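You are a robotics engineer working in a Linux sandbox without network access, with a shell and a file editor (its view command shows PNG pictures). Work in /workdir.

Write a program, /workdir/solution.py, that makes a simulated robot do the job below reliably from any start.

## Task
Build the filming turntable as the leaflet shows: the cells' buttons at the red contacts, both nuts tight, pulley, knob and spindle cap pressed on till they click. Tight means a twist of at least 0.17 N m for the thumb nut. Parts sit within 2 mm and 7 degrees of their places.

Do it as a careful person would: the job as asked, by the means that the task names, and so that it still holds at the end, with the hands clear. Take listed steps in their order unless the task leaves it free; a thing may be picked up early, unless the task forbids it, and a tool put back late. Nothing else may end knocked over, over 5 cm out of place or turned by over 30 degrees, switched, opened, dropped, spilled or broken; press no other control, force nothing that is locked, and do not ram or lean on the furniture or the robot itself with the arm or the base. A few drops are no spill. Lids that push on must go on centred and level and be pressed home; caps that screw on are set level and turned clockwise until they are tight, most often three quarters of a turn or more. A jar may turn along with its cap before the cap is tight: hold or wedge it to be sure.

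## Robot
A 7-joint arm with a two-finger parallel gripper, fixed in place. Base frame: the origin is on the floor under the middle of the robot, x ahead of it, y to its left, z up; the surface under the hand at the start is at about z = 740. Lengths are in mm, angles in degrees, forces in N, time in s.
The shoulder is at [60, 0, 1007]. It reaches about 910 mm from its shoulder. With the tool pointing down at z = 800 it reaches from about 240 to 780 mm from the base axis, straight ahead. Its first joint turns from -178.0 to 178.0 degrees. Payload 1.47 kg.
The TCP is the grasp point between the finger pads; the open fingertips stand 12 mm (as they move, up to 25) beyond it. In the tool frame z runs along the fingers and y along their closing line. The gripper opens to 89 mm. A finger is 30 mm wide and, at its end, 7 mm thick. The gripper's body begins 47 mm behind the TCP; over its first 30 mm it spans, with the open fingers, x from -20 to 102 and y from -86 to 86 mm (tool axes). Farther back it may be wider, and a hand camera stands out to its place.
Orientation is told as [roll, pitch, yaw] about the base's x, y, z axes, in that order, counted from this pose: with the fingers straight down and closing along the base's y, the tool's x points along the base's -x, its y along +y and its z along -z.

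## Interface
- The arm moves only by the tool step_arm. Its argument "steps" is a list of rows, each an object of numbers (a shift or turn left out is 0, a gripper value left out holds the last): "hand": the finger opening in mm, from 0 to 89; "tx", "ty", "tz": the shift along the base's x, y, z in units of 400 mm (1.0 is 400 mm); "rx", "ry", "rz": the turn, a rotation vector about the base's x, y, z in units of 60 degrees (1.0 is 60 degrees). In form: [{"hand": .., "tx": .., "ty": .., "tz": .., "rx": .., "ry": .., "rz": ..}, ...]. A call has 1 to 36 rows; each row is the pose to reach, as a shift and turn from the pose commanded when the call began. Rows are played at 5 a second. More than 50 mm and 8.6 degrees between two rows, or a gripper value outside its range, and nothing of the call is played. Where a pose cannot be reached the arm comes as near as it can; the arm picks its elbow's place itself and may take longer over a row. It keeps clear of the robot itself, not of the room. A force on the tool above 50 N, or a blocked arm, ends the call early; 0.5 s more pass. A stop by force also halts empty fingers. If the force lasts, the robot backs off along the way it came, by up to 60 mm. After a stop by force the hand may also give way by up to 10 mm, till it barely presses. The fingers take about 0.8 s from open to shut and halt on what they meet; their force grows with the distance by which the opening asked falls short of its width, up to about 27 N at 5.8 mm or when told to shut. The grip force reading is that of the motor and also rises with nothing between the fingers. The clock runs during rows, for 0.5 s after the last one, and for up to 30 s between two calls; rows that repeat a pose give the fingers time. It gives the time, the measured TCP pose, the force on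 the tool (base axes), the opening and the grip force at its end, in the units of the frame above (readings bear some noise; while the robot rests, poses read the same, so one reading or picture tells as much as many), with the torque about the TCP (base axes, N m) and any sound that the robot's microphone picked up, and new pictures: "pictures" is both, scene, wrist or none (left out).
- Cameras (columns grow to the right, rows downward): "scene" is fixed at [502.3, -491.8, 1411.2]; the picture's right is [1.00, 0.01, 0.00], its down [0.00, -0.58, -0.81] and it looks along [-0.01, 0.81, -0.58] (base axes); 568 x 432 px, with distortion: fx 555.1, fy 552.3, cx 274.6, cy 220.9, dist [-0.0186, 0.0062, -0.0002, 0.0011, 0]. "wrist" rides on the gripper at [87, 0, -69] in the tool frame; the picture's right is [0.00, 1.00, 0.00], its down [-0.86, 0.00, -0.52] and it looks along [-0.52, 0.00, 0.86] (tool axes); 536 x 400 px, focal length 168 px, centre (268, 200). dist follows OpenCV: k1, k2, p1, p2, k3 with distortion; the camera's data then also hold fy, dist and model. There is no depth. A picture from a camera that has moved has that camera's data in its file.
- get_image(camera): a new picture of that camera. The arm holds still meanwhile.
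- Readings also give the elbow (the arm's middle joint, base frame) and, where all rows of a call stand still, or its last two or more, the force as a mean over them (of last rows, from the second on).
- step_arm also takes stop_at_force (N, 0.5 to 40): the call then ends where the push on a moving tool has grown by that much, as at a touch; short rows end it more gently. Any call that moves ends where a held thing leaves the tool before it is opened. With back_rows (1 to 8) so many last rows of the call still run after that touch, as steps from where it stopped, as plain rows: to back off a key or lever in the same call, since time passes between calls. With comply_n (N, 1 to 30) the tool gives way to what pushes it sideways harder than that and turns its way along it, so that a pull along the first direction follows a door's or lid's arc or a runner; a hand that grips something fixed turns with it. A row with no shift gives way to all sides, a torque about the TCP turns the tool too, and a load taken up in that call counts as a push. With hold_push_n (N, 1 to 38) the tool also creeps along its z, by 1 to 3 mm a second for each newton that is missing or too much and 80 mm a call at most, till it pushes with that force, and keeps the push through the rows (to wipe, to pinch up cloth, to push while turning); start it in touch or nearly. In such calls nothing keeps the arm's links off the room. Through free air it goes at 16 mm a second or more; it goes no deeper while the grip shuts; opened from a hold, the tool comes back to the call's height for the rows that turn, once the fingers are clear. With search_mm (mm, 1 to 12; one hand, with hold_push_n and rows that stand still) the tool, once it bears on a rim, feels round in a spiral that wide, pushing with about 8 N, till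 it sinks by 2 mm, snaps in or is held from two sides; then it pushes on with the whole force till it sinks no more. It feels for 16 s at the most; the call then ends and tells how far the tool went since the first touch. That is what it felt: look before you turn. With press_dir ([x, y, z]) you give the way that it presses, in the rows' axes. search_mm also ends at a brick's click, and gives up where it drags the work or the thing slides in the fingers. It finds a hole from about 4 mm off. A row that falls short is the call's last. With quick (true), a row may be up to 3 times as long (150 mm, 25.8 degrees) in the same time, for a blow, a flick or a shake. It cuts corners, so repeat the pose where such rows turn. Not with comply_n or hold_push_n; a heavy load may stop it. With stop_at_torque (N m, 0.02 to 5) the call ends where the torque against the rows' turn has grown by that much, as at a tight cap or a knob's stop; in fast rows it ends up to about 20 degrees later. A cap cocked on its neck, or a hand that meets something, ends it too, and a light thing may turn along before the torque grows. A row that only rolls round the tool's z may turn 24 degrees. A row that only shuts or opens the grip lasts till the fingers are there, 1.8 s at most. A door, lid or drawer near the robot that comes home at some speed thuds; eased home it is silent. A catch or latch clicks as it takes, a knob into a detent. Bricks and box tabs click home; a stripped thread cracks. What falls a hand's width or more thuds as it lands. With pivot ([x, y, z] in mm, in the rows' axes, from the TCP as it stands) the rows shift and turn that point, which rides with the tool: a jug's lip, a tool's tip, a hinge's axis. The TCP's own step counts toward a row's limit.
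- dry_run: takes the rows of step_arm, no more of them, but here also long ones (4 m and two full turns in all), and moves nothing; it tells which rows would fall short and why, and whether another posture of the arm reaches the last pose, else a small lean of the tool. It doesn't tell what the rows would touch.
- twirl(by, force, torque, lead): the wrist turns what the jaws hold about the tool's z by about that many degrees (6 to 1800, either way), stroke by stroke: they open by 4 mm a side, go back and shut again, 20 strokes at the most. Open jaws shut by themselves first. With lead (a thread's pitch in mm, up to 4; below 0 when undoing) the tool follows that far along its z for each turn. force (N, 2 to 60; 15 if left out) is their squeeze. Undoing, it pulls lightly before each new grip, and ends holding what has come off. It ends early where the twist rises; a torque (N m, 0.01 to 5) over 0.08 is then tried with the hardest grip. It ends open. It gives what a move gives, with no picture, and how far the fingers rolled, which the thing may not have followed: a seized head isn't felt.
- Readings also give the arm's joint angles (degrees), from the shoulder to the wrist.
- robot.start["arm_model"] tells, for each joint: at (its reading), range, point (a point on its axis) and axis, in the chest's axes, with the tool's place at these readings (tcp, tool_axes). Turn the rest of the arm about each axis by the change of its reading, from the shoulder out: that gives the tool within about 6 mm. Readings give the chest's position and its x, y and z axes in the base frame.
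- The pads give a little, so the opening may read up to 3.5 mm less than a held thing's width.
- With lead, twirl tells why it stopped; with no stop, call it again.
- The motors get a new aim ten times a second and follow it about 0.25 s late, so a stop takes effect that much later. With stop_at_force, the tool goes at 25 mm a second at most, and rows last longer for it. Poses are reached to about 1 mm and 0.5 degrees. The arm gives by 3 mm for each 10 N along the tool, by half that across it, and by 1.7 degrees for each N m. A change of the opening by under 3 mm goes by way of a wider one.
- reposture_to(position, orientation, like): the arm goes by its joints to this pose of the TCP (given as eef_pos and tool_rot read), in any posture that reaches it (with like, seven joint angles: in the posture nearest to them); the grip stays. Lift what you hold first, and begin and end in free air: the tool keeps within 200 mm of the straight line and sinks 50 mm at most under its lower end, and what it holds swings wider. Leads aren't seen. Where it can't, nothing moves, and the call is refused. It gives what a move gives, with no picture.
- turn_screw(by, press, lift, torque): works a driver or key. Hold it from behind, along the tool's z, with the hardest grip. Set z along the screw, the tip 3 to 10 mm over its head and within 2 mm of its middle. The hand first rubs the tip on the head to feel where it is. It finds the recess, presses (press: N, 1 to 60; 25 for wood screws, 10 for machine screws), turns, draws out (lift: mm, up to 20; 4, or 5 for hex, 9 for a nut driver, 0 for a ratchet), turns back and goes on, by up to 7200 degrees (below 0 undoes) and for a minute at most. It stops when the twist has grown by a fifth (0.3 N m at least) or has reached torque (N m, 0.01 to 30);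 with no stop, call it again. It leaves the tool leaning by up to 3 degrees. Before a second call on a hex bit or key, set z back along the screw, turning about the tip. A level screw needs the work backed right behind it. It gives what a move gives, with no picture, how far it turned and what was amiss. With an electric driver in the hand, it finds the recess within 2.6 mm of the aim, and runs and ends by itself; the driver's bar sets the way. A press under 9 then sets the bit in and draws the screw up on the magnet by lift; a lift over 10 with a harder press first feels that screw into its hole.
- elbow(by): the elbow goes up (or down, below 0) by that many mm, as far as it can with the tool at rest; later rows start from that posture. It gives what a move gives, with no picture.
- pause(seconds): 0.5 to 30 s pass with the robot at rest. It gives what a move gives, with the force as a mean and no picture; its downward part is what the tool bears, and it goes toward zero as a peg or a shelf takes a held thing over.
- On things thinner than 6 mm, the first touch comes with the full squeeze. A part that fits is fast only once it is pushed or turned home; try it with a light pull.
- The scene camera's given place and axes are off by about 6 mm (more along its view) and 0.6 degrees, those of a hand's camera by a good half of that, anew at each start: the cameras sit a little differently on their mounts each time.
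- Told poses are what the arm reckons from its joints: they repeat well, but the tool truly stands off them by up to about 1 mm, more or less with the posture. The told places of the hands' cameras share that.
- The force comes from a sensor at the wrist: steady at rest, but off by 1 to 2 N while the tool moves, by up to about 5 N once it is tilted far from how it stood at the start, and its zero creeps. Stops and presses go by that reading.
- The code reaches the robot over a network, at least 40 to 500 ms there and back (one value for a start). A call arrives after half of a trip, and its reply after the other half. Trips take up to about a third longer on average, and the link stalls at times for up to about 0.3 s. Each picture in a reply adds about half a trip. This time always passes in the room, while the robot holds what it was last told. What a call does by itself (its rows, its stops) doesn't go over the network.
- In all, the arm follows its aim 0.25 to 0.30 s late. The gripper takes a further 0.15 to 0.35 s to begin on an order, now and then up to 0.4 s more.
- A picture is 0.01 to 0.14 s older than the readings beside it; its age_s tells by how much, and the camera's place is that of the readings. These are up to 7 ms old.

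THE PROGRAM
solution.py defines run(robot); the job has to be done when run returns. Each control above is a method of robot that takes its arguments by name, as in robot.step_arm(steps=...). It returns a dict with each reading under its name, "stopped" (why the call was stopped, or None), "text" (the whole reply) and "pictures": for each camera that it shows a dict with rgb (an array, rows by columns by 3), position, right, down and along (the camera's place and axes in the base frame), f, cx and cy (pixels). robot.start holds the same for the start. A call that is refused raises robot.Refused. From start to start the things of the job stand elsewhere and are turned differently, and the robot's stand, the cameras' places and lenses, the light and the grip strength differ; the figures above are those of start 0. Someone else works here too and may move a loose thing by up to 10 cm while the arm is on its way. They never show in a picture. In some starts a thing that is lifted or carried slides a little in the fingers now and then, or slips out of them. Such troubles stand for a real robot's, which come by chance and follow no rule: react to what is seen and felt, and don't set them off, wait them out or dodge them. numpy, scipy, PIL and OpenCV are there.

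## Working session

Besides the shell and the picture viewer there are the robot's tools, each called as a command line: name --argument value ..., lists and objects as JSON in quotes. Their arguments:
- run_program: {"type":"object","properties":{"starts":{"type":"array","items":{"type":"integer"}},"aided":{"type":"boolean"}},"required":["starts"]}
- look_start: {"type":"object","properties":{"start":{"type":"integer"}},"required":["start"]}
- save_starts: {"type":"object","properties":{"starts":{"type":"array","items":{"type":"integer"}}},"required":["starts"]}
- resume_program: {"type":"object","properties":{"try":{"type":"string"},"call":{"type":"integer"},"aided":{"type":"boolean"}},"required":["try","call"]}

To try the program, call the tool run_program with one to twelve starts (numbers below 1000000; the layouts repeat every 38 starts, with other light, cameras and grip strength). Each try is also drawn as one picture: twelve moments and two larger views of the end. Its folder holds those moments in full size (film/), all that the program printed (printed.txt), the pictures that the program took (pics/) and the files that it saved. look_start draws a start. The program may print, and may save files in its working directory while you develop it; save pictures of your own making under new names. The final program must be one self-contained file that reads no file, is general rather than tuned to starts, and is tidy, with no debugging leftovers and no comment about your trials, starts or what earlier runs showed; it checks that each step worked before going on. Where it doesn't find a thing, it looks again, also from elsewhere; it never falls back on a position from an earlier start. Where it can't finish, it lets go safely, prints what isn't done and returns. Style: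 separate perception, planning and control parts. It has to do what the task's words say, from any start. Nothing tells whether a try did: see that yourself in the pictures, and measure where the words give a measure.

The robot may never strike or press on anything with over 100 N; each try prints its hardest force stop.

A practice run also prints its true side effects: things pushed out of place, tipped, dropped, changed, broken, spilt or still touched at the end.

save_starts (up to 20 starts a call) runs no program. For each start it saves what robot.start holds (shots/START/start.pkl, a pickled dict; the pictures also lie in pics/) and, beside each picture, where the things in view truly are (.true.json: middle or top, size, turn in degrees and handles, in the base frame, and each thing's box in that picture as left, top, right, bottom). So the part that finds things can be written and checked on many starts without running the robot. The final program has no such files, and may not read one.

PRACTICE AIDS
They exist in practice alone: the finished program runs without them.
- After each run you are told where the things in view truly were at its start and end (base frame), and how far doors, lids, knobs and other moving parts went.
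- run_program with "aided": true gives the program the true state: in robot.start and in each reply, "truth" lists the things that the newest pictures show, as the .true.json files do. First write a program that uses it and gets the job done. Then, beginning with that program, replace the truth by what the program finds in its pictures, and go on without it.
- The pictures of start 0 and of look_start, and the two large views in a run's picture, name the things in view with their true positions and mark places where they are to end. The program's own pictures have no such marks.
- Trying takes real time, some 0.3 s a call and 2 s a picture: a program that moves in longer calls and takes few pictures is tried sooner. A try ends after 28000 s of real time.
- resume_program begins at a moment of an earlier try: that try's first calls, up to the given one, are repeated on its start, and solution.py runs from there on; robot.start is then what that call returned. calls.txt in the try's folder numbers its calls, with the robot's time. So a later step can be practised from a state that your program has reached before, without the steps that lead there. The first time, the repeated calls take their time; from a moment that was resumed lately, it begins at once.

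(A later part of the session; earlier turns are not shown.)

```bash
cd /workdir; cat src/c_kit.py
```

```text
# ======================================================================================================================
# Drawings: the kit and the hand
# ======================================================================================================================

# Colours as (hue, hue tolerance, saturation at which they count in full); a hue of None is any grey.
GREY, GLINT, SLATE = (None, 0, 0.45), (None, 0, 0.6), (None, 0, 0.8)
RED, ORANGE, WALNUT, WOOD = (3, 12, 0.4), (28, 12, 0.4), (30, 12, 0.3), (38, 12, 0.3)
BRASS, YELLOW, GREEN = (47, 17, 0.22), (53, 12, 0.5), (135, 25, 0.2)
TEAL, BLUE = (182, 18, 0.3), (215, 20, 0.2)


@dataclass(eq=False)
class Kind:
    """The drawing of one kind of thing. Its frame stands in the middle of its underside, z up."""
    name: str
    solids: list
    paint: list                      # (colour, points that show it)
    symmetry: int = 0                # the turn after which it looks the same; 0 for a round thing
    rests: tuple = (0.0,)            # heights over the table at which it is looked for
    least: float = 0.33              # the lowest score at which it is believed

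    def __post_init__(self):
        self.edges = np.concatenate([solid.edges for solid in self.solids])
        self.radius = norm(self.edges[:, 0, :2]).max()
        self.height = self.edges[:, 0, 2].max()

    def outline(self, eye):
        """Points and tangents of the creases and contours that an eye at this place sees."""
        points, tangents, first, second = self.edges.transpose(1, 0, 2)
        faces = ((eye - points) * first).sum(1) > 0, ((eye - points) * second).sum(1) > 0
        shown = (faces[0] != faces[1]) | (faces[0] & ((first * second).sum(1) < 0.8))
        shown[shown] = ~hidden(self.solids, eye, points[shown])
        return points[shown], tangents[shown]


class Sphere(Kind):
    def outline(self, eye):
        middle = Z * self.radius
        sight = unit(eye - middle)
        side = unit(np.cross(sight, (1.0, 0.1, 0.0)))
        spokes = direction(np.arange(24) * 15.0) @ np.array([side, np.cross(sight, side), sight])
        return middle + self.radius * spokes, np.cross(sight, spokes)


def dots(radius, z, x=0.0, y=0.0, count=12):
    return radius * direction(np.arange(count) * 360 / count) + (x, y, z)


def patch(length, width, z, x=0.0, y=0.0):
    grid = np.stack(np.meshgrid(np.linspace(-0.5, 0.5, 5), np.linspace(-0.5, 0.5, 3), 0), -1).reshape(-1, 3)
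    return grid * (length, width, 0) + (x, y, z)


PLATE = 10.0                         # height of the base plate's top
SPINDLE, IDLER_PIN, POCKET, BOARD_SEAT = (-53.0, 0.0), (-10.6, 0.0), (9.65, 0.0), (80.0, -38.0)
CUPS = [(SPINDLE[0] + a * 38.9, b * 38.9) for a in (-1, 1) for b in (-1, 1)]
STUDS = [(30.0, 34.7), (118.0, 34.7)]
BAYS = [(74.0, 20.1), (74.0, 49.4)]
STANDOFFS = [(BOARD_SEAT[0] + a * 24, BOARD_SEAT[1] + b * 13) for a, b in ((-1, 1), (1, -1), (-1, -1), (1, 1))]
ALONG_X = shift(0, 0, 9) @ turn(Y * 90)

BASE = Kind('base', [block(259, 143.5, 0, PLATE - 0.3, corner=7, spacing=6)] + [solid.placed(shift(z=PLATE)) for solid in (
    [disc(9, 0, 8, *SPINDLE), disc(3.8, 8, 56, *SPINDLE), disc(6, 0, 17, *IDLER_PIN), disc(2.3, 17, 32.5, *IDLER_PIN),
     disc(15.3, 0, 5, *POCKET, flats=12.5), ring(13.1, 5, *POCKET, flats=10.2)]
    + [solid for at in CUPS for solid in (disc(11.7, 0, 24.3, *at), ring(8.65, 24.3, *at))]
    + [solid for at in STUDS for solid in (disc(5.6, 0, 25, *at), disc(2.6, 25, 37, *at))]
    + [disc(3.75, 0, 7.7, *at) for at in STANDOFFS] + [disc(1.3, 7.7, 14.6, *at) for at in STANDOFFS[:2]]
    + [block(1.8, 12, 0, 17.4, x, y) for x in (39.6, 108.3) for _, y in BAYS]
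    + [block(6, 3, 0, 13, x, y + side) for x in (50, 98) for _, y in BAYS for side in (-10.8, 10.8)])],
    [(SLATE, patch(200, 110, PLATE))], 360)

TRAY = Kind('tray', [block(170, 200, 0, 8, spacing=4)] + [block(5.5, 26, 8, 17, x, 10) for x in (-15, 15)]
            + [block(8, 43, 8, 17, x, 68.5, spacing=8) for x in (-28, 28)]
            + [block(20, 2, 8, 13, x, y) for x in (-60, -24, 24, 60) for y in (-51, -29)]
            + [solid for x in (-60, -20, 20, 60) for solid in (disc(8.3, 8, 15, x, -80), ring(5.8, 15, x, -80))],
            [(WOOD, np.vstack([patch(150, 10, 8, y=-14), patch(150, 4, 8, y=-94)]))], 360)

LEAFLET_LEAN = turn(X * 62)
LEAFLET = Kind('leaflet', [block(420, 300, -2, 0, y=150, spacing=8).placed(LEAFLET_LEAN)],
               [(GREY, patch(20, 4, 0, y=-8))], 180)

CELL = Kind('cell', [solid.placed(ALONG_X) for solid in (disc(9, -32.3, 30.7), disc(9.05, 17, 26.7), disc(3, 30.7, 32.5))],
            [(TEAL, patch(40, 6, 17.8, x=-8)), (GREY, patch(4, 6, 17.8, x=21.5))], 360, (8.0, 0.0))
COVER = Kind('cover', [block(106, 54, 0, 4, corner=6), ring(3.2, 4, -44), ring(3.2, 4, 44)],
             [(YELLOW, patch(70, 42, 4))], 180, (17.0, 0.0))
NUT = Kind('thumb nut', [disc(7, 0, 4), disc(12.5, 4, 12), ring(3.4, 12)], [(BRASS, dots(8.5, 12))], least=0.3)
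BEARING = Kind('thrust bearing', [disc(14, 0, 9), ring(4.5, 9)], [(GREY, dots(9.5, 9))], least=0.55)
BOARD = Kind('control board',
             [block(58, 36, 0, 1.8, corner=2), ring(1.9, 1.8, -24, 13), ring(1.9, 1.8, 24, -13),
              block(17, 17, 1.8, 11.5), disc(2.9, 11.5, 22), disc(3.1, 1.8, 9, -18, 1),
              block(10.5, 10.5, 1.8, 3.3, 18.6, 7), block(10.4, 8, 1.8, 5.7, -18.5, -13.5)],
             [(GREEN, np.vstack([patch(30, 3, 1.8, 0, 14), patch(20, 2, 1.8, 8, -15)])), (BLUE, dots(1.2, 9, -18, 1)),
              (GREY, np.vstack([dots(6, 11.5), dots(2.5, 3.3, 18.6, 7)]))], 360, (0.0, 8.0))
MOTOR_FLAT = 9.3
MOTOR = Kind('motor', [prism(12.5 * direction(np.ravel(np.linspace(43, 137, 5) + [[0], [180]]))[:, :2], 0, 15.3),
                       block(2, 2, 15.3, 25, spacing=3)], [(GREY, dots(6, 15.3))], 180, least=0.38)
KNOB = Kind('knob', [disc(10.8, 0, 15)], [(RED, dots(6, 15))])
PULLEY = Kind('pulley', [disc(6, 0, 12)], [(BRASS, dots(2.5, 12))])
DRIVE = Kind('drive wheel', [disc(28, 0, 8), ring(25, 8), disc(12, 8, 17), ring(4.5, 17)],
             [(BLUE, np.vstack([dots(20, 8), dots(8, 17)]))])
IDLER = Kind('idler wheel', [disc(14, 0, 9), ring(11.4, 9), disc(7, 9, 14), ring(3, 14)],
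             [(ORANGE, np.vstack([dots(9.3, 9), dots(5, 14)]))])
BALL = Sphere('ball', [disc(5.5, 0, 16), disc(8, 4, 12)], [(GLINT, dots(1, 12))], 0, (0.0, 8.0, 13.0), 0.22)
PLATTER = Kind('platter', [disc(70, 0, 4, spacing=4), disc(17, 4, 15), ring(4.5, 15)],
               [(GREY, np.vstack([dots(45, 4), dots(10, 15)]))])
CAP = Kind('spindle cap', [disc(9, 0, 12)], [(GREY, dots(4.5, 12))], least=0.53)
RISER = Kind('riser', [disc(27, 0, 34)], [(WALNUT, dots(17, 34))])

KIT = {CELL: 2, COVER: 1, NUT: 2, BEARING: 1, BOARD: 1, MOTOR: 1, KNOB: 1, PULLEY: 1, DRIVE: 1, IDLER: 1, BALL: 4,
       PLATTER: 1, CAP: 1, RISER: 1}

# Squat parts may come to lie any way up when they fall. Some show which is their underside only by a bore.
TUMBLING = (NUT, MOTOR, IDLER, KNOB, PULLEY, CAP, RISER)
BORES = {kind: Kind('bore', [ring(radius, 0).placed(turn(X * 180))], kind.paint)
         for kind, radius in ((KNOB, 3.2), (PULLEY, 1.5), (CAP, 4.2), (RISER, 17.5))}

OPEN = 89.0


def fingertip(width):
    """How far the fingertips stand beyond the TCP at this opening."""
    return float(np.interp(width, (4, 15, 30, 50, 70, 80, 89), (24.6, 24.9, 24.5, 22.5, 18.3, 15.4, 12.2)))


def finger_boxes(width):
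    """The fingers' blades, ribs, knuckles and links as (low corner, high corner) in the tool frame."""
    tip, pad = fingertip(width), width / 2
    one = [((-15, pad, tip - 38), (15, pad + 6.5, tip)), ((-8, pad, tip - 38), (8, pad + 11.5, tip - 12)),
           ((-16, pad, tip - 54), (16, pad + 20, tip - 38)), ((-17, pad - 4, tip - 72), (17, pad + 36, tip - 52))]
    return np.array(one + [((a[0], -b[1], a[2]), (b[0], -a[1], b[2])) for a, b in one], float)


def skin(boxes, spacing):
    """Points all over the faces of some boxes."""
    points = []
    for low, high in np.array(boxes, float):
        axes = [np.linspace(a, b, int(np.ceil((b - a) / spacing)) + 1) for a, b in zip(low, high)]
        grid = np.stack(np.meshgrid(*axes), -1).reshape(-1, 3)
        points.append(grid[((grid == low) | (grid == high)).any(1)])
    return np.concatenate(points)


def finger_points(width):
    boxes = finger_boxes(width)
    points = np.concatenate([skin(boxes[[0, 1, 4, 5]], 3.4), skin(boxes[[2, 6]], 5.5)])
    return points[points[:, 2] > fingertip(width) - 44]


def body_points(width):
    """The hand behind its fingers, the camera and the wrist, all drawn a little too large."""
    links = width / 2 + 44
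    return np.concatenate([skin([((-20, -links, -80), (20, links, fingertip(width) - 52))], 14),
                           skin([((-24, -55, -85), (107, 55, -44))], 16),
                           skin([((-62, -68, -150), (112, 68, -85)), ((-58, -58, -300), (58, 58, -150))], 35)])


@dataclass
class Hold:
    """Where the pads may close on a kind: a band up its z axis, of that width along the given directions."""
    low: float
    high: float
    width: float
    yaws: tuple = (0,)
    slide: tuple = (0, -5, 5, -9, 9)  # where along the pads the band may lie
    rolls: tuple = (0,)               # how far the closing line may slope
    least: float = 3.5                # the shortest length of the band that the pads must cover
    pitches: tuple = (0, -8, 8, -16, 16, -24, 24, -32, 32, -40, 40)
    along: tuple = (0,)               # where along its x axis the band may stand


HOLDS = {
    CELL: [Hold(6.5, 11.5, 18, (0, 180), (0, -4, 4), least=3.2, pitches=(0, -4, 4, -8, 8)),
           Hold(6.5, 11.5, 18, (0, 180), (0, -9, 9), least=3.2, pitches=(0, -8, 8, 20), along=(0, -12, 12, -20, 20))],
    COVER: [Hold(0, 4, 54, (0, 180), (0, -10, 10), (0, -4, 4, -7, 7, -10, 10), 2.5),
            Hold(0, 4, 54, (0, 180), (0,), least=2.0, pitches=(0,), along=(0, -10, 10, -20, 20))],
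    NUT: [Hold(4, 12, 25)],
    BEARING: [Hold(0, 9, 28)],
    BOARD: [Hold(2, 11.5, 17, (0, 90, 180, 270), (0, -4, 4)),
            Hold(12, 21, 5.8, tuple(range(0, 360, 30)), (0, -6, 6, -9.5, 9.5), least=4.5, pitches=(0, *range(8, 57, 8)))],
    MOTOR: [Hold(0, 15, 24.8), Hold(0, 15, 2 * MOTOR_FLAT, (90,)), Hold(0, 15, 24.8, (-30, -15, 15, 30))],
    KNOB: [Hold(0, 14, 22)],
    PULLEY: [Hold(0, 12, 12)],
    DRIVE: [Hold(8, 17, 24), Hold(0, 8, 56)],
    IDLER: [Hold(0, 9, 28), Hold(9, 14, 14, least=3)],
    BALL: [Hold(4.5, 11.5, 16, slide=(0, -4, 4, -8, 8, -10.5, 10.5), least=6.4, pitches=(0,))],
    PLATTER: [Hold(4, 15, 34)],
    CAP: [Hold(0, 12, 18)],
    RISER: [Hold(10, 34, 54)],
}


@dataclass(eq=False)
class Seat:
    """Where a kind belongs, in the base's frame, and how far above that it can first touch something."""
    kind: Kind
    pose: np.ndarray
    entry: float


def seats(kind, places, height, entry):
    return [Seat(kind, shift(*at, PLATE + height), entry) for at in places]


# The leaflet's steps, in its order.
STEPS = [seats(CELL, BAYS, 4, 14), seats(COVER, [(74, 34.7)], 25, 12), seats(NUT, STUDS, 29, 8.8),
         seats(BEARING, [SPINDLE], 8, 48.5), seats(BOARD, [BOARD_SEAT], 8, 7), seats(MOTOR, [POCKET], 0, 4.8),
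         seats(KNOB, [BOARD_SEAT], 21, 9), seats(PULLEY, [POCKET], 17, 8.5),
         seats(DRIVE, [SPINDLE], 17, 39.5), seats(IDLER, [IDLER_PIN], 17, 15.5), seats(BALL, CUPS, 18, 7),
         seats(PLATTER, [SPINDLE], 33.5, 23), seats(CAP, [SPINDLE], 49, 7.5), seats(RISER, [SPINDLE], 38.5, 23)]
SEATS = sum(STEPS, [])
SNAPPING = (CELL, KNOB, PULLEY, CAP)
# Parts that would swing in the fingers while they feel for their seats try these shifts one by one instead.
PECKS = {CELL: [X * by for by in (1.3, -1.3, 2.6, -2.6)],
         BOARD: [direction(60.0 * k + turned) * by for by, turned in ((0.9, 0), (1.7, 30)) for k in range(6)]}
BALL_FALL = 4.0                      # the fingers do not fit into a cup, so a ball is let go this far above its seat
NUT_LEAD, NUT_TRAVEL = 1.0, 6.1      # per turn, and from the thread's start to the cover
```

```bash
cd /workdir; cat src/d_see.py
```

```text
# ======================================================================================================================
# Perception
# ======================================================================================================================

DAZZLING = 5.25                      # brass that is brighter than this loses its colour
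ASLANT, FALLEN = 3.5, 35.0           # tilts beyond which a thing has to be set down level, or stood up, before it is fitted
FAINT = 0.012                        # an edge this steep (per pixel) counts half


@dataclass(eq=False)
class Thing:
    """One thing of a kind, where it was last seen."""
    kind: Kind
    pose: np.ndarray
    score: float = 0.0
    berth: float = 0.0               # how much farther than usual the hand keeps away from it

    @property
    def position(self):
        return self.pose[:3, 3]

    def solids(self):
        return [solid.placed(self.pose) for solid in self.kind.solids]


def sample(image, pixels):
    """The image's values at these pixels, and nothing outside it."""
    flat = np.asarray(pixels, np.float32).reshape(-1, 2)
    padded = np.concatenate([flat, np.zeros((1024 - len(flat) % 1024, 2), np.float32)]).reshape(-1, 1024, 2)
    values = cv2.remap(image, padded, None, cv2.INTER_LINEAR).reshape((-1,) + image.shape[2:])
    return values[:len(flat)].reshape(pixels.shape[:-1] + image.shape[2:])


def grain(tones):
    """Each pixel's edge direction as a doubled angle (cos, sin), with a length that nears 1 at any clear edge."""
    gx, gy = (cv2.Sobel(tones, cv2.CV_32F, *order, scale=1 / 8)[..., :3] for order in ((1, 0), (0, 1)))
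    xx, yy, xy = (gx * gx).sum(-1), (gy * gy).sum(-1), (gx * gy).sum(-1)
    return np.stack([xx - yy, 2 * xy], -1) / (xx + yy + FAINT ** 2)[..., None]


def glints(brightness, chroma):
    """How much brighter each pixel's middle is than all round it, on grey or on wood, at the best of a few sizes."""
    soft, best = cv2.GaussianBlur(brightness, (0, 0), 0.7), 0.0
    for radius in (4, 5.5, 8, 11):
        reach = int(radius * 1.3) + 1
        off = np.hypot(*np.mgrid[-reach:reach + 1, -reach:reach + 1])
        middle, rim = np.uint8(off <= radius / 2), np.uint8(np.abs(off - 1.15 * radius) <= 0.6)
        best = np.maximum(best, cv2.dilate(soft, middle) - cv2.dilate(soft, rim))
    around, wood = cv2.GaussianBlur(chroma, (0, 0), 3), direction(WOOD[0])[:2]
    return best * np.exp(-(norm(around - np.maximum(around @ wood, 0)[..., None] * wood) / 0.15) ** 2)


def doubled(normals):
    return np.stack([normals[..., 0] ** 2 - normals[..., 1] ** 2, 2 * normals[..., 0] * normals[..., 1]], -1)


def likeness(tones, colour):
    """From 0 to 1: how well tones (brightness, two chroma axes and glint) show a colour."""
    hue, tolerance, saturation = colour
    strength = np.clip(norm(tones[..., 1:3]) / saturation, 0, 1)
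    if hue is None:
        return (1 - strength ** 2) * (np.clip(tones[..., 3] / 0.3, 0, 1) if colour is GLINT else 1)
    match = strength * np.exp(-(wrap(heading(tones[..., 1:3]) - hue) / (1.5 * tolerance)) ** 4).astype(np.float32)
    return np.maximum(match, np.clip((tones[..., 0] - DAZZLING) * 6, 0, 0.8)) if colour is BRASS else match


class View:
    """A picture of the hand camera. `mount` is the correction of the camera's told place that all views share."""

    def __init__(self, picture, tool, width, mount):
        self.told = frame(np.column_stack([picture[axis] for axis in ('right', 'down', 'along')]), picture['position'])
        self.tool, self.width, self.mount = tool, width, mount
        self.focal, self.centre = picture['f'], np.array([picture['cx'], picture['cy']])
        self.tones = self.balanced(np.asarray(picture['rgb'], np.float32))
        self.free = self.past_hand()
        self.grain = grain(self.tones) * self.free[..., None]

    @property
    def pose(self):
        return self.told @ self.mount

    @staticmethod
    def balanced(rgb):
        """Log brightness and chroma, with the cast taken out that the grey hand and table show."""
        red, green, blue = np.log(cv2.GaussianBlur(rgb, (0, 0), 0.6) + 20).transpose(2, 0, 1)
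        chroma = np.stack([red - (green + blue) / 2, (green - blue) * 0.866], -1)
        cast = np.median(chroma[-25:, 200:-200].reshape(-1, 2), 0)
        cast = np.median(chroma[norm(chroma - cast) < 0.08], 0)
        brightness = (red + green + blue) / 3
        return np.dstack([brightness, chroma - cast, glints(brightness, chroma - cast)]).astype(np.float32)

    def past_hand(self):
        """1 where the picture shows the room, 0 on the hand and along the border."""
        free = np.zeros(self.tones.shape[:2], np.uint8)
        free[2:-78, 2:-2] = 1
        for box in finger_boxes(self.width):
            corners = self.project(apply(self.tool, list(itertools.product(*box.T))))
            cv2.fillConvexPoly(free, cv2.convexHull(np.round(corners).astype(np.int32)), 0)
        return cv2.erode(free, np.ones((5, 5), np.uint8)).astype(np.float32)

    def project(self, points, pose=None):
        local = apply(inverse(self.pose if pose is None else pose), points)
        return local[..., :2] * (self.focal / np.maximum(local[..., 2:], 5.0)) + self.centre

    def shows(self, points):
        return sample(self.free, self.project(points)) > 0.99

    def outline(self, kind, pose, others=()):
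        """The kind's edges that this view shows at that pose: their points in its frame and normals in the picture."""
        eye = self.pose[:3, 3]
        points, tangents = kind.outline(apply(inverse(pose), eye))
        placed = apply(pose, points)
        run = self.project(apply(pose, points + tangents)) - self.project(placed)
        shown = self.shows(placed) & ~hidden(others, eye, placed) & (norm(run) > 0.3 * self.focal / norm(placed - eye))
        return points[shown], unit(run[shown]) @ [[0, 1], [-1, 0]]

    def match(self, kind, pose, window, others=()):
        """Finds the steepest edge within a window of pixels across each edge of the drawing."""
        points, normals = self.outline(kind, pose, others)
        pixels = self.project(apply(pose, points))
        offsets = np.arange(-window - 0.5, window + 0.51, 0.25)
        profile = sample(self.tones, pixels[:, None] + normals[:, None] * offsets[:, None])
        steep = norm(profile[:, 4:, :3] - profile[:, :-4, :3])
        offsets = offsets[2:-2]
        peaks = (steep[:, 1:-1] >= steep[:, :-2]) & (steep[:, 1:-1] > steep[:, 2:])
        worth = peaks * np.sqrt(steep[:, 1:-1]) * np.exp(-0.7 * (offsets[1:-1] / window) ** 2)
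        best, each = worth.argmax(1) + 1, np.arange(len(points))
        before, top, after = (steep[each, best + k] for k in (-1, 0, 1))
        offset = offsets[best] + 0.125 * (before - after) / np.minimum(before - 2 * top + after, -1e-6)
        found = peaks.any(1) & (top > 2 * FAINT)
        weight = np.sqrt(top / (top + 8 * FAINT))
        return points[found], (pixels + normals * offset[:, None])[found], (normals * weight[:, None])[found]


def nudge(pose, values):
    """Shifts a pose and turns it about its own origin; takes one set of six values or many."""
    values = np.asarray(values, float)
    poses = np.tile(pose, values.shape[:-1] + (1, 1))
    poses[..., :3, :3] = Rotation.from_rotvec(values[..., 3:], degrees=True).as_matrix() @ pose[:3, :3]
    poses[..., :3, 3] += values[..., :3]
    return poses


def rate(kind, poses, views, others=()):
    """How well the pictures bear out each of some neighbouring poses: (edges, paint), both 1 at best."""
    edges, paint = np.zeros((2, len(poses))), np.zeros((len(kind.paint), 2, len(poses)))
    turned, placed = poses[:, :3, :3].transpose(0, 2, 1), poses[:, None, :3, 3]
    for view in views:
        points, normals = view.outline(kind, poses[0], others)
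        step = 1 + len(points) // 200
        weight = 1e4 / norm(poses[0, :3, 3] - view.pose[:3, 3]) ** 2
        found = sample(view.grain, view.project(points[::step] @ turned + placed))
        edges[0] += weight * step * (found * doubled(normals[::step])).sum((1, 2))
        edges[1] += weight * len(points)
        for total, (colour, spots) in zip(paint, kind.paint):
            first = apply(poses[0], spots)
            spots = spots[view.shows(first) & ~hidden(others, view.pose[:3, 3], first)]
            total[0] += weight * likeness(sample(view.tones, view.project(spots @ turned + placed)), colour).sum(1)
            total[1] += weight * len(spots)
    return edges[0] / (edges[1] + 1), (paint[:, 0] / (paint[:, 1] + 0.1)).mean(0)


def merit(edges, paint):
    return edges * (0.3 + 0.7 * paint) + 0.3 * (paint - 1)


def assess(kind, pose, views, others=()):
    return Thing(kind, pose, merit(*rate(kind, pose[None], views, others))[0])


def search(kind, pose, views, spread, others=(), rounds=5, count=300):
    """Closes in on the best pose within about that spread (three shifts and three turns) by sampling."""
    chance, spread = np.random.default_rng(0), np.array(spread, float)
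    for _ in range(rounds):
        values = chance.uniform(-1, 1, (count, 6)) * spread
        values[0] = 0
        best = values[np.argsort(-merit(*rate(kind, nudge(pose, values), views, others)))[:6]]
        pose, spread = nudge(pose, best[0]), np.clip(2 * np.abs(best - best[0]).mean(0), 0.4 * spread, 0.8 * spread)
    return pose


def misfit(view, camera, pose, match):
    points, pixels, normals = match
    return ((view.project(apply(pose, points), camera) - pixels) * normals).sum(1)


def fit(kind, pose, views, spread, others=(), windows=(2.5, 1.5, 1.2)):
    """Lays the drawing's edges on the pictures' to a fraction of a pixel, moving it only where spread allows."""
    free = np.array(spread) > 0
    axes = np.diag(np.array(spread, float))[free]
    for window in windows:
        matches = [view.match(kind, pose, window, others) for view in views]

        def errors(x):
            trial = nudge(pose, x @ axes)
            return np.concatenate([misfit(view, view.pose, trial, match) for view, match in zip(views, matches)]
                                  + [0.3 * x])

        pose = nudge(pose, least_squares(errors, np.zeros(len(axes)), loss='cauchy', f_scale=window / 4).x @ axes)
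    return pose


def calibrate(start, views):
    """Finds the camera's true mount and the base's pose together, from views at several places and turns of the wrist.

    The base's height has to be right in the pose to start from."""
    mount, pose = views[0].mount, start
    seen = [fit(BASE, search(BASE, pose, [view], (12, 12, 12, 0, 0, 3), rounds=8), [view], (3, 3, 3, 0, 0, 1))
            for view in views]
    trust = np.array([3.0, 3.0, 7.0, 0.5, 0.5, 0.5])
    axes = np.eye(6)[[0, 1, 5]]
    x = np.zeros(9)
    for window in (2.0, 2.0, 1.5, 1.2):
        matches = [view.match(BASE, at, window) for view, at in zip(views, seen)]

        def errors(x):
            trial, camera = nudge(start, x[6:] @ axes), nudge(np.eye(4), x[:6])
            return np.concatenate([misfit(view, view.told @ camera, trial, match)
                                   for view, match in zip(views, matches)] + [np.tile(0.3 * x[:6] / trust, 10)])

        x = least_squares(errors, least_squares(errors, x, loss='soft_l1').x, loss='cauchy', f_scale=window / 4).x
        mount[:], pose = nudge(np.eye(4), x[:6]), nudge(start, x[6:] @ axes)
        seen = [pose] * len(views)
    return assess(BASE, pose, views)


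class Chart:
    """The views, seen from straight above on level planes and averaged, for finding things anywhere on the table."""

    def __init__(self, views, table, middle, half):
        self.views, self.table, self.corner, self.half = views, table, middle[:2] - half, half
        self.layers = {}

    def flatten(self, height, cell):
        """The spectrum of the edge directions on a plane at this height over the table, and the mean tones there."""
        size = cv2.getOptimalDFTSize(int(2 * self.half / cell))
        sums, weights = np.zeros((size, size, 6), np.float32), np.full((size, size, 1), 0.15, np.float32)
        for view in self.views:
            eye = view.pose[:3, 3]
            low, high = (np.clip(((eye[:2] - self.corner) / cell).astype(int) + by, 0, size) for by in (-240, 240))
            if (high > low).all():
                points = np.stack(np.meshgrid(*map(np.arange, low, high), 0), -1)[:, :, 0] * cell
                points += np.append(self.corner, self.table + height)
                pixels = view.project(points).astype(np.float32)
                weight = (sample(view.free, pixels) * (250 / norm(points - eye)).astype(np.float32) ** 3)[..., None]
                flat, window = sample(view.tones, pixels), np.s_[low[1]:high[1], low[0]:high[0]]
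                sums[window] += np.dstack([grain(flat), flat]) * weight
                weights[window] += weight
        return cv2.dft(sums[..., :2] / weights), (sums[..., 2:] / weights).astype(np.float16)

    def layer(self, *key):
        self.layers[key] = self.layers.pop(key, None) or self.flatten(*key)
        if len(self.layers) > 6:
            del self.layers[next(iter(self.layers))]
        return self.layers[key]

    def correlate(self, height, cell, points, normals):
        """The spectrum of how well a level plane bears out some edges, for each shift of them."""
        spectrum = self.layer(height, cell)[0]
        template = np.zeros_like(spectrum)
        np.add.at(template, tuple(np.round(points[:, 1::-1] / cell).astype(int).T), doubled(normals))
        return cv2.mulSpectrums(spectrum, cv2.dft(template), 0, conjB=True)

    def places(self, kind, count, extra_rests=()):
        """The likeliest poses of a kind, lying level."""
        cell = 3.0 if kind.radius > 40 else 1.5
        points, tangents = kind.outline(Z * 1e5)
        levels = np.round(points[:, 2] / 2) * 2
        common = [level for level in np.unique(levels) if np.mean(levels == level) > 0.08 and level < 60]
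        colour, spots = kind.paint[0]
        best, yaws, rests = -np.inf, 0, 0
        for rest in kind.rests + extra_rests:
            paint = likeness(self.layer(rest + round(spots[0, 2] / 2) * 2, cell)[1].astype(np.float32), colour)
            paint = cv2.GaussianBlur(paint, (0, 0), (0.5 + norm(spots[:, :2]).mean() / 1.5) / cell)
            for yaw in np.arange(0, kind.symmetry or 1, np.degrees(2 * cell / kind.radius), np.float32):
                rim, normals = apply(turn(Z * yaw), points), apply(turn(Z * (yaw + 90)), tangents)
                total = sum(self.correlate(rest + level, cell, rim[levels == level], normals[levels == level])
                            for level in common)
                score = merit(cv2.idft(total, flags=cv2.DFT_SCALE)[..., 0] / int(np.isin(levels, common).sum()), paint)
                best, yaws, rests = (np.where(score > best, *pair) for pair in ((score, best), (yaw, yaws), (rest, rests)))
        peaks = np.argwhere(best == ndimage.maximum_filter(best, int(min(kind.radius, 25) * 1.5 / cell)))
        peaks = map(tuple, peaks[np.argsort(-best[tuple(peaks.T)])[:count]])
        return [upright(*self.corner + cell * np.array(at[::-1]), self.table + rests[at], yaws[at]) for at in peaks]


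def solids_of(things, near=None, within=np.inf):
    return [solid for thing in things if near is None or apart(thing.pose, near) < within + thing.kind.radius
            for solid in thing.solids()]


def overlap(thing, others):
    """The share of a thing that lies inside other things."""
    middle = Z * thing.kind.height / 2
    points = apply(thing.pose, np.concatenate([middle + share * (thing.kind.edges[::7, 0] - middle) for share in (0.3, 0.7)]))
    inside = np.zeros(len(points), bool)
    for solid in solids_of(others, thing.pose, thing.kind.radius):
        if len(solid.planes):
            inside |= (points @ solid.planes[:, :3].T < solid.planes[:, 3]).all(1)
    return inside.mean()


def nearest(views, pose, count=4):
    showing = [view for view in views if view.shows(apply(pose, dots(6, 8))).mean() > 0.5]
    return sorted(showing, key=lambda view: norm(view.pose[:3, 3] - pose[:3, 3]))[:count]


def exposure(kind, pose, views, others):
    """The share of a thing's outline that other things and the hand leave in view."""
    whole = sum(len(kind.outline(apply(inverse(pose), view.pose[:3, 3]))[0]) for view in views)
    return sum(len(view.outline(kind, pose, others)[0]) for view in views) / max(whole, 1)


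def on_table(place, radius, views, others):
    """Whether the grey table or known things lie round a place, and not the floor beyond the table's edge."""
    points = place + np.vstack([dots(radius + by, 0) for by in (12, 30)])
    return np.mean([(norm(sample(view.tones, view.project(points))[:, 1:3]) < 0.13) | hidden(others, view.pose[:3, 3], points)
                    for view in views]) > 0.5


def floor_under(pose, things):
    """The height over the table of the base's plate or the tray's board, if one of them is under this pose."""
    for thing in things:
        if thing.kind in (BASE, TRAY):
            slab = thing.kind.solids[0].edges[:, 0]
            if (np.abs(apply(inverse(thing.pose), pose[:3, 3])[:2]) < slab.max(0)[:2]).all():
                return slab[:, 2].max()
    return 0.0


def laid(kind, attitudes, place):
    """Poses of a kind, so turned, with its middle above a place and its lowest point level with it."""
    offsets = attitudes[..., :3, 2] * kind.height / 2
    offsets[..., 2] = (attitudes[..., 2, :3] @ kind.edges[:, 0].T).min(-1)
    return moved(attitudes, place - offsets - attitudes[..., :3, 3])


def tumbles(kind):
    """The ways in which a kind may lie on a level floor after a fall."""
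    rolls = range(0, kind.symmetry or 1, 30)
    ways = [turn(Y * tilt) @ turn(Z * roll) for tilt in (0, 180) for roll in rolls]
    ways += [turn(Z * yaw) @ turn(Y * 90) @ turn(Z * roll) for yaw in range(0, 360, 30) for roll in rolls[::3]]
    return ways if kind in TUMBLING else []


def right_way_up(kind, pose, guess, views, others):
    """The pose of a plain cylinder or its reverse, whichever has the bore where one is seen."""
    likely = unit(guess[:3, 2] + 1.2 * Z)

    def evidence(way):
        facing = [view for view in views if unit(way[:3, 3] - view.pose[:3, 3]) @ way[:3, 2] > 0.35]
        return rate(BORES[kind], way[None], facing, others)[0][0] + 0.18 * way[:3, 2] @ likely

    return max([pose, pose @ shift(z=kind.height) @ turn(X * 180)], key=evidence)


def locate(kind, guess, views, things, table, doubt=4.0, upset=False):
    """The best pose of a kind near a guess: at rest on what is under it, or else higher up.

    The board may also lie aslant, and so may a thing that is upset; a squat one even on its side or its head."""
    others = solids_of(things, guess, kind.radius + 40)
    yaw = min(10.0, np.degrees(2 * doubt / kind.radius)) if kind.symmetry else 0.0
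    lean = 6.0 * (kind is BOARD or upset and kind not in (CELL, BALL))
    count = int(np.clip(6 * doubt ** 2, 100, 600))
    floor = floor_under(guess, things)
    rest = min((floor, max(floor, kind.rests[0])), key=lambda height: abs(table + height - guess[2, 3]))
    place = np.append(apply(guess, Z * kind.height / 2)[:2], table + rest)

    def best(poses, spread):
        pose = max(poses, key=lambda each: assess(kind, each, views, others).score)
        return assess(kind, fit(kind, pose, views, spread, others), views, others)

    poses = [search(kind, upright(*place, yaw_of(guess)), views, (doubt, doubt, 0, 0, 0, yaw), others, 4, count)]
    thing = best(poses, (2, 2, 0, 0, 0, yaw / 2))
    poses = [search(kind, laid(kind, way, place), views, (8, 8, 0, 0, 0, 15), others, 5, 200) for way in tumbles(kind) * upset]
    if poses:
        thing = max(thing, best(poses, (2, 2, 0, 0, 0, 5)), key=lambda each: each.score + 0.03 * (each is thing))
    poses = [search(kind, guess, views, (doubt, doubt, 4, 0, 0, yaw), others, 4, count)]
    if lean:
        starts = [poses[0] @ turn(Z * angle) for angle in range(0, kind.symmetry or 1, 45)] + [thing.pose] * upset
        poses += [search(kind, moved(start, Z * 4), views, (8, 8, 8, 25, 25, 25), others, 7) for start in starts]
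    free = best(poses, (2, 2, 2, lean, lean, yaw / 2))
    if tilt_of(free.pose) < (ASLANT if kind.radius > 20 else 12):
        free.pose = upright(*free.position, yaw_of(free.pose))
    aloft = tilt_of(free.pose) > 0.1 or free.position[2] > table + floor - 2 and abs(free.position[2] - table - rest) > 3.5
    if aloft and free.score > thing.score + (0.08 if kind in TUMBLING and upset else 0.04):
        thing = free
    if upset and kind in BORES:
        thing.pose = right_way_up(kind, thing.pose, guess, views, others)
    thing.score *= min(1.0, 0.3 + 0.35 * len(views)) * min(1.0, exposure(kind, thing.pose, views, others) / 0.4)
    return thing


def discover(chart, kind, count, things, refuted=(), upset=False, lenience=1.0, extra_rests=()):
    """Up to count things of a kind that the chart shows and that are neither known nor refuted."""
    leaflets = [inverse(thing.pose) for thing in things if thing.kind is LEAFLET]
    tried = []
    for pose in chart.places(kind, count + 40, extra_rests):
        views, others = nearest(chart.views, pose), solids_of(things, pose, kind.radius + 60)
        printed = any(abs(x) < 215 and y > 0 for x, y, _ in (apply(leaflet, pose[:3, 3]) for leaflet in leaflets))
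        false = any(thing.kind is kind and apart(thing.pose, pose) < 8 for thing in refuted)
        if (views and not (printed or false) and len(tried) < count + 3 + 2 * upset
                and overlap(Thing(kind, pose), things) < 0.5 and exposure(kind, pose, views, others) > 0.25
                and on_table(np.append(pose[:2, 3], chart.table), kind.radius, views, others)):
            tried.append(locate(kind, pose, views, things, chart.table, upset=upset))
    found = []
    for thing in sorted(tried, key=lambda each: -each.score):
        if len(found) < count and thing.score > kind.least * lenience and overlap(thing, things + found) < 0.25:
            found.append(thing)
    return found


def slide_between(kind, held, before, after):
    """How a held thing has slid down and swung between two views, as a motion in the tool frame."""
    pose = fit(kind, before.tool @ held, [before], (1, 1, 1, 0, 0, 0))
    points, pixels, normals = before.match(kind, pose, 1.5)
    offsets = pixels - before.project(apply(pose, points))
    points, normals = apply(inverse(before.tool) @ pose, points), doubled(normals)
    pivot, down = shift(held[0, 3], 0, fingertip(after.width) - 4), -after.tool[2, :3]
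    swings = range(-30, 31, 2) if kind in (CELL, COVER, BOARD) else [0]
    slides, swings = (each.ravel() for each in np.meshgrid(np.append(0, np.arange(0.75, 12, 0.25)), swings))
    motions = np.array([moved(pivot @ turn(Y * swing) @ inverse(pivot), down * slide) for slide, swing in zip(slides, swings)])
    found = sample(after.grain, np.array([after.project(apply(after.tool @ motion, points)) for motion in motions]) + offsets)
    scores = (found * normals).sum((1, 2)) / (norm(normals).sum() + 1e-6)
    best = np.argmax(scores - (0.08 + 0.008 * slides) * (slides != 0) - (0.1 + 0.003 * np.abs(swings)) * (swings != 0))
    log('  slide', slides[best], swings[best], round(scores[best], 2), 'still', scores[(slides == 0) & (swings == 0)], 'best', slides[scores.argmax()], swings[scores.argmax()], round(scores.max(), 2))  #DEV
    return motions[best] if scores[best] > 0.3 else np.eye(4)


def squared(pose, view):
    """The held motor's pose, turned about its shaft till its near flat runs along the lines that the view shows there."""
    flat = MOTOR_FLAT * np.sign(apply(inverse(pose), view.pose[:3, 3])[0])
    grid = np.stack(np.meshgrid(flat, np.linspace(-7, 7, 25), np.arange(-1.5, 17.5, 0.25)), -1)[:, 0]

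    def straightness(each):
        tones = sample(view.tones, view.project(apply(each, grid)))[..., :3]
        steps = tones[:, 2:] - tones[:, :-2]
        return (steps.mean(0) ** 2).sum() / ((steps ** 2).mean(0).sum() + 1e-6)

    return max((pose @ turn(Z * yaw) for yaw in np.arange(-12, 12.1, 0.5)), key=straightness)


def discover_leaflet(chart, base):
    """The leaflet, which leans back somewhere behind the base, or None."""
    tried = []
    for pose in chart.places(LEAFLET, 60):
        outward = direction(azimuth(base.position))
        pose = pose if pose[:3, 1] @ outward > 0 else pose @ turn(Z * 180)
        x, y, _ = apply(inverse(pose), base.position)
        if abs(x) < 300 and -300 < y < -72 and pose[:3, 1] @ outward > 0.7 and len(tried) < 4:
            pose = search(LEAFLET, pose, chart.views, (50, 3, 0, 0, 0, 1), rounds=6)
            tried.append(assess(LEAFLET, fit(LEAFLET, pose, chart.views, (3, 3, 0, 0, 0, 1)), chart.views))
    return max(tried, key=lambda each: each.score, default=None)
```

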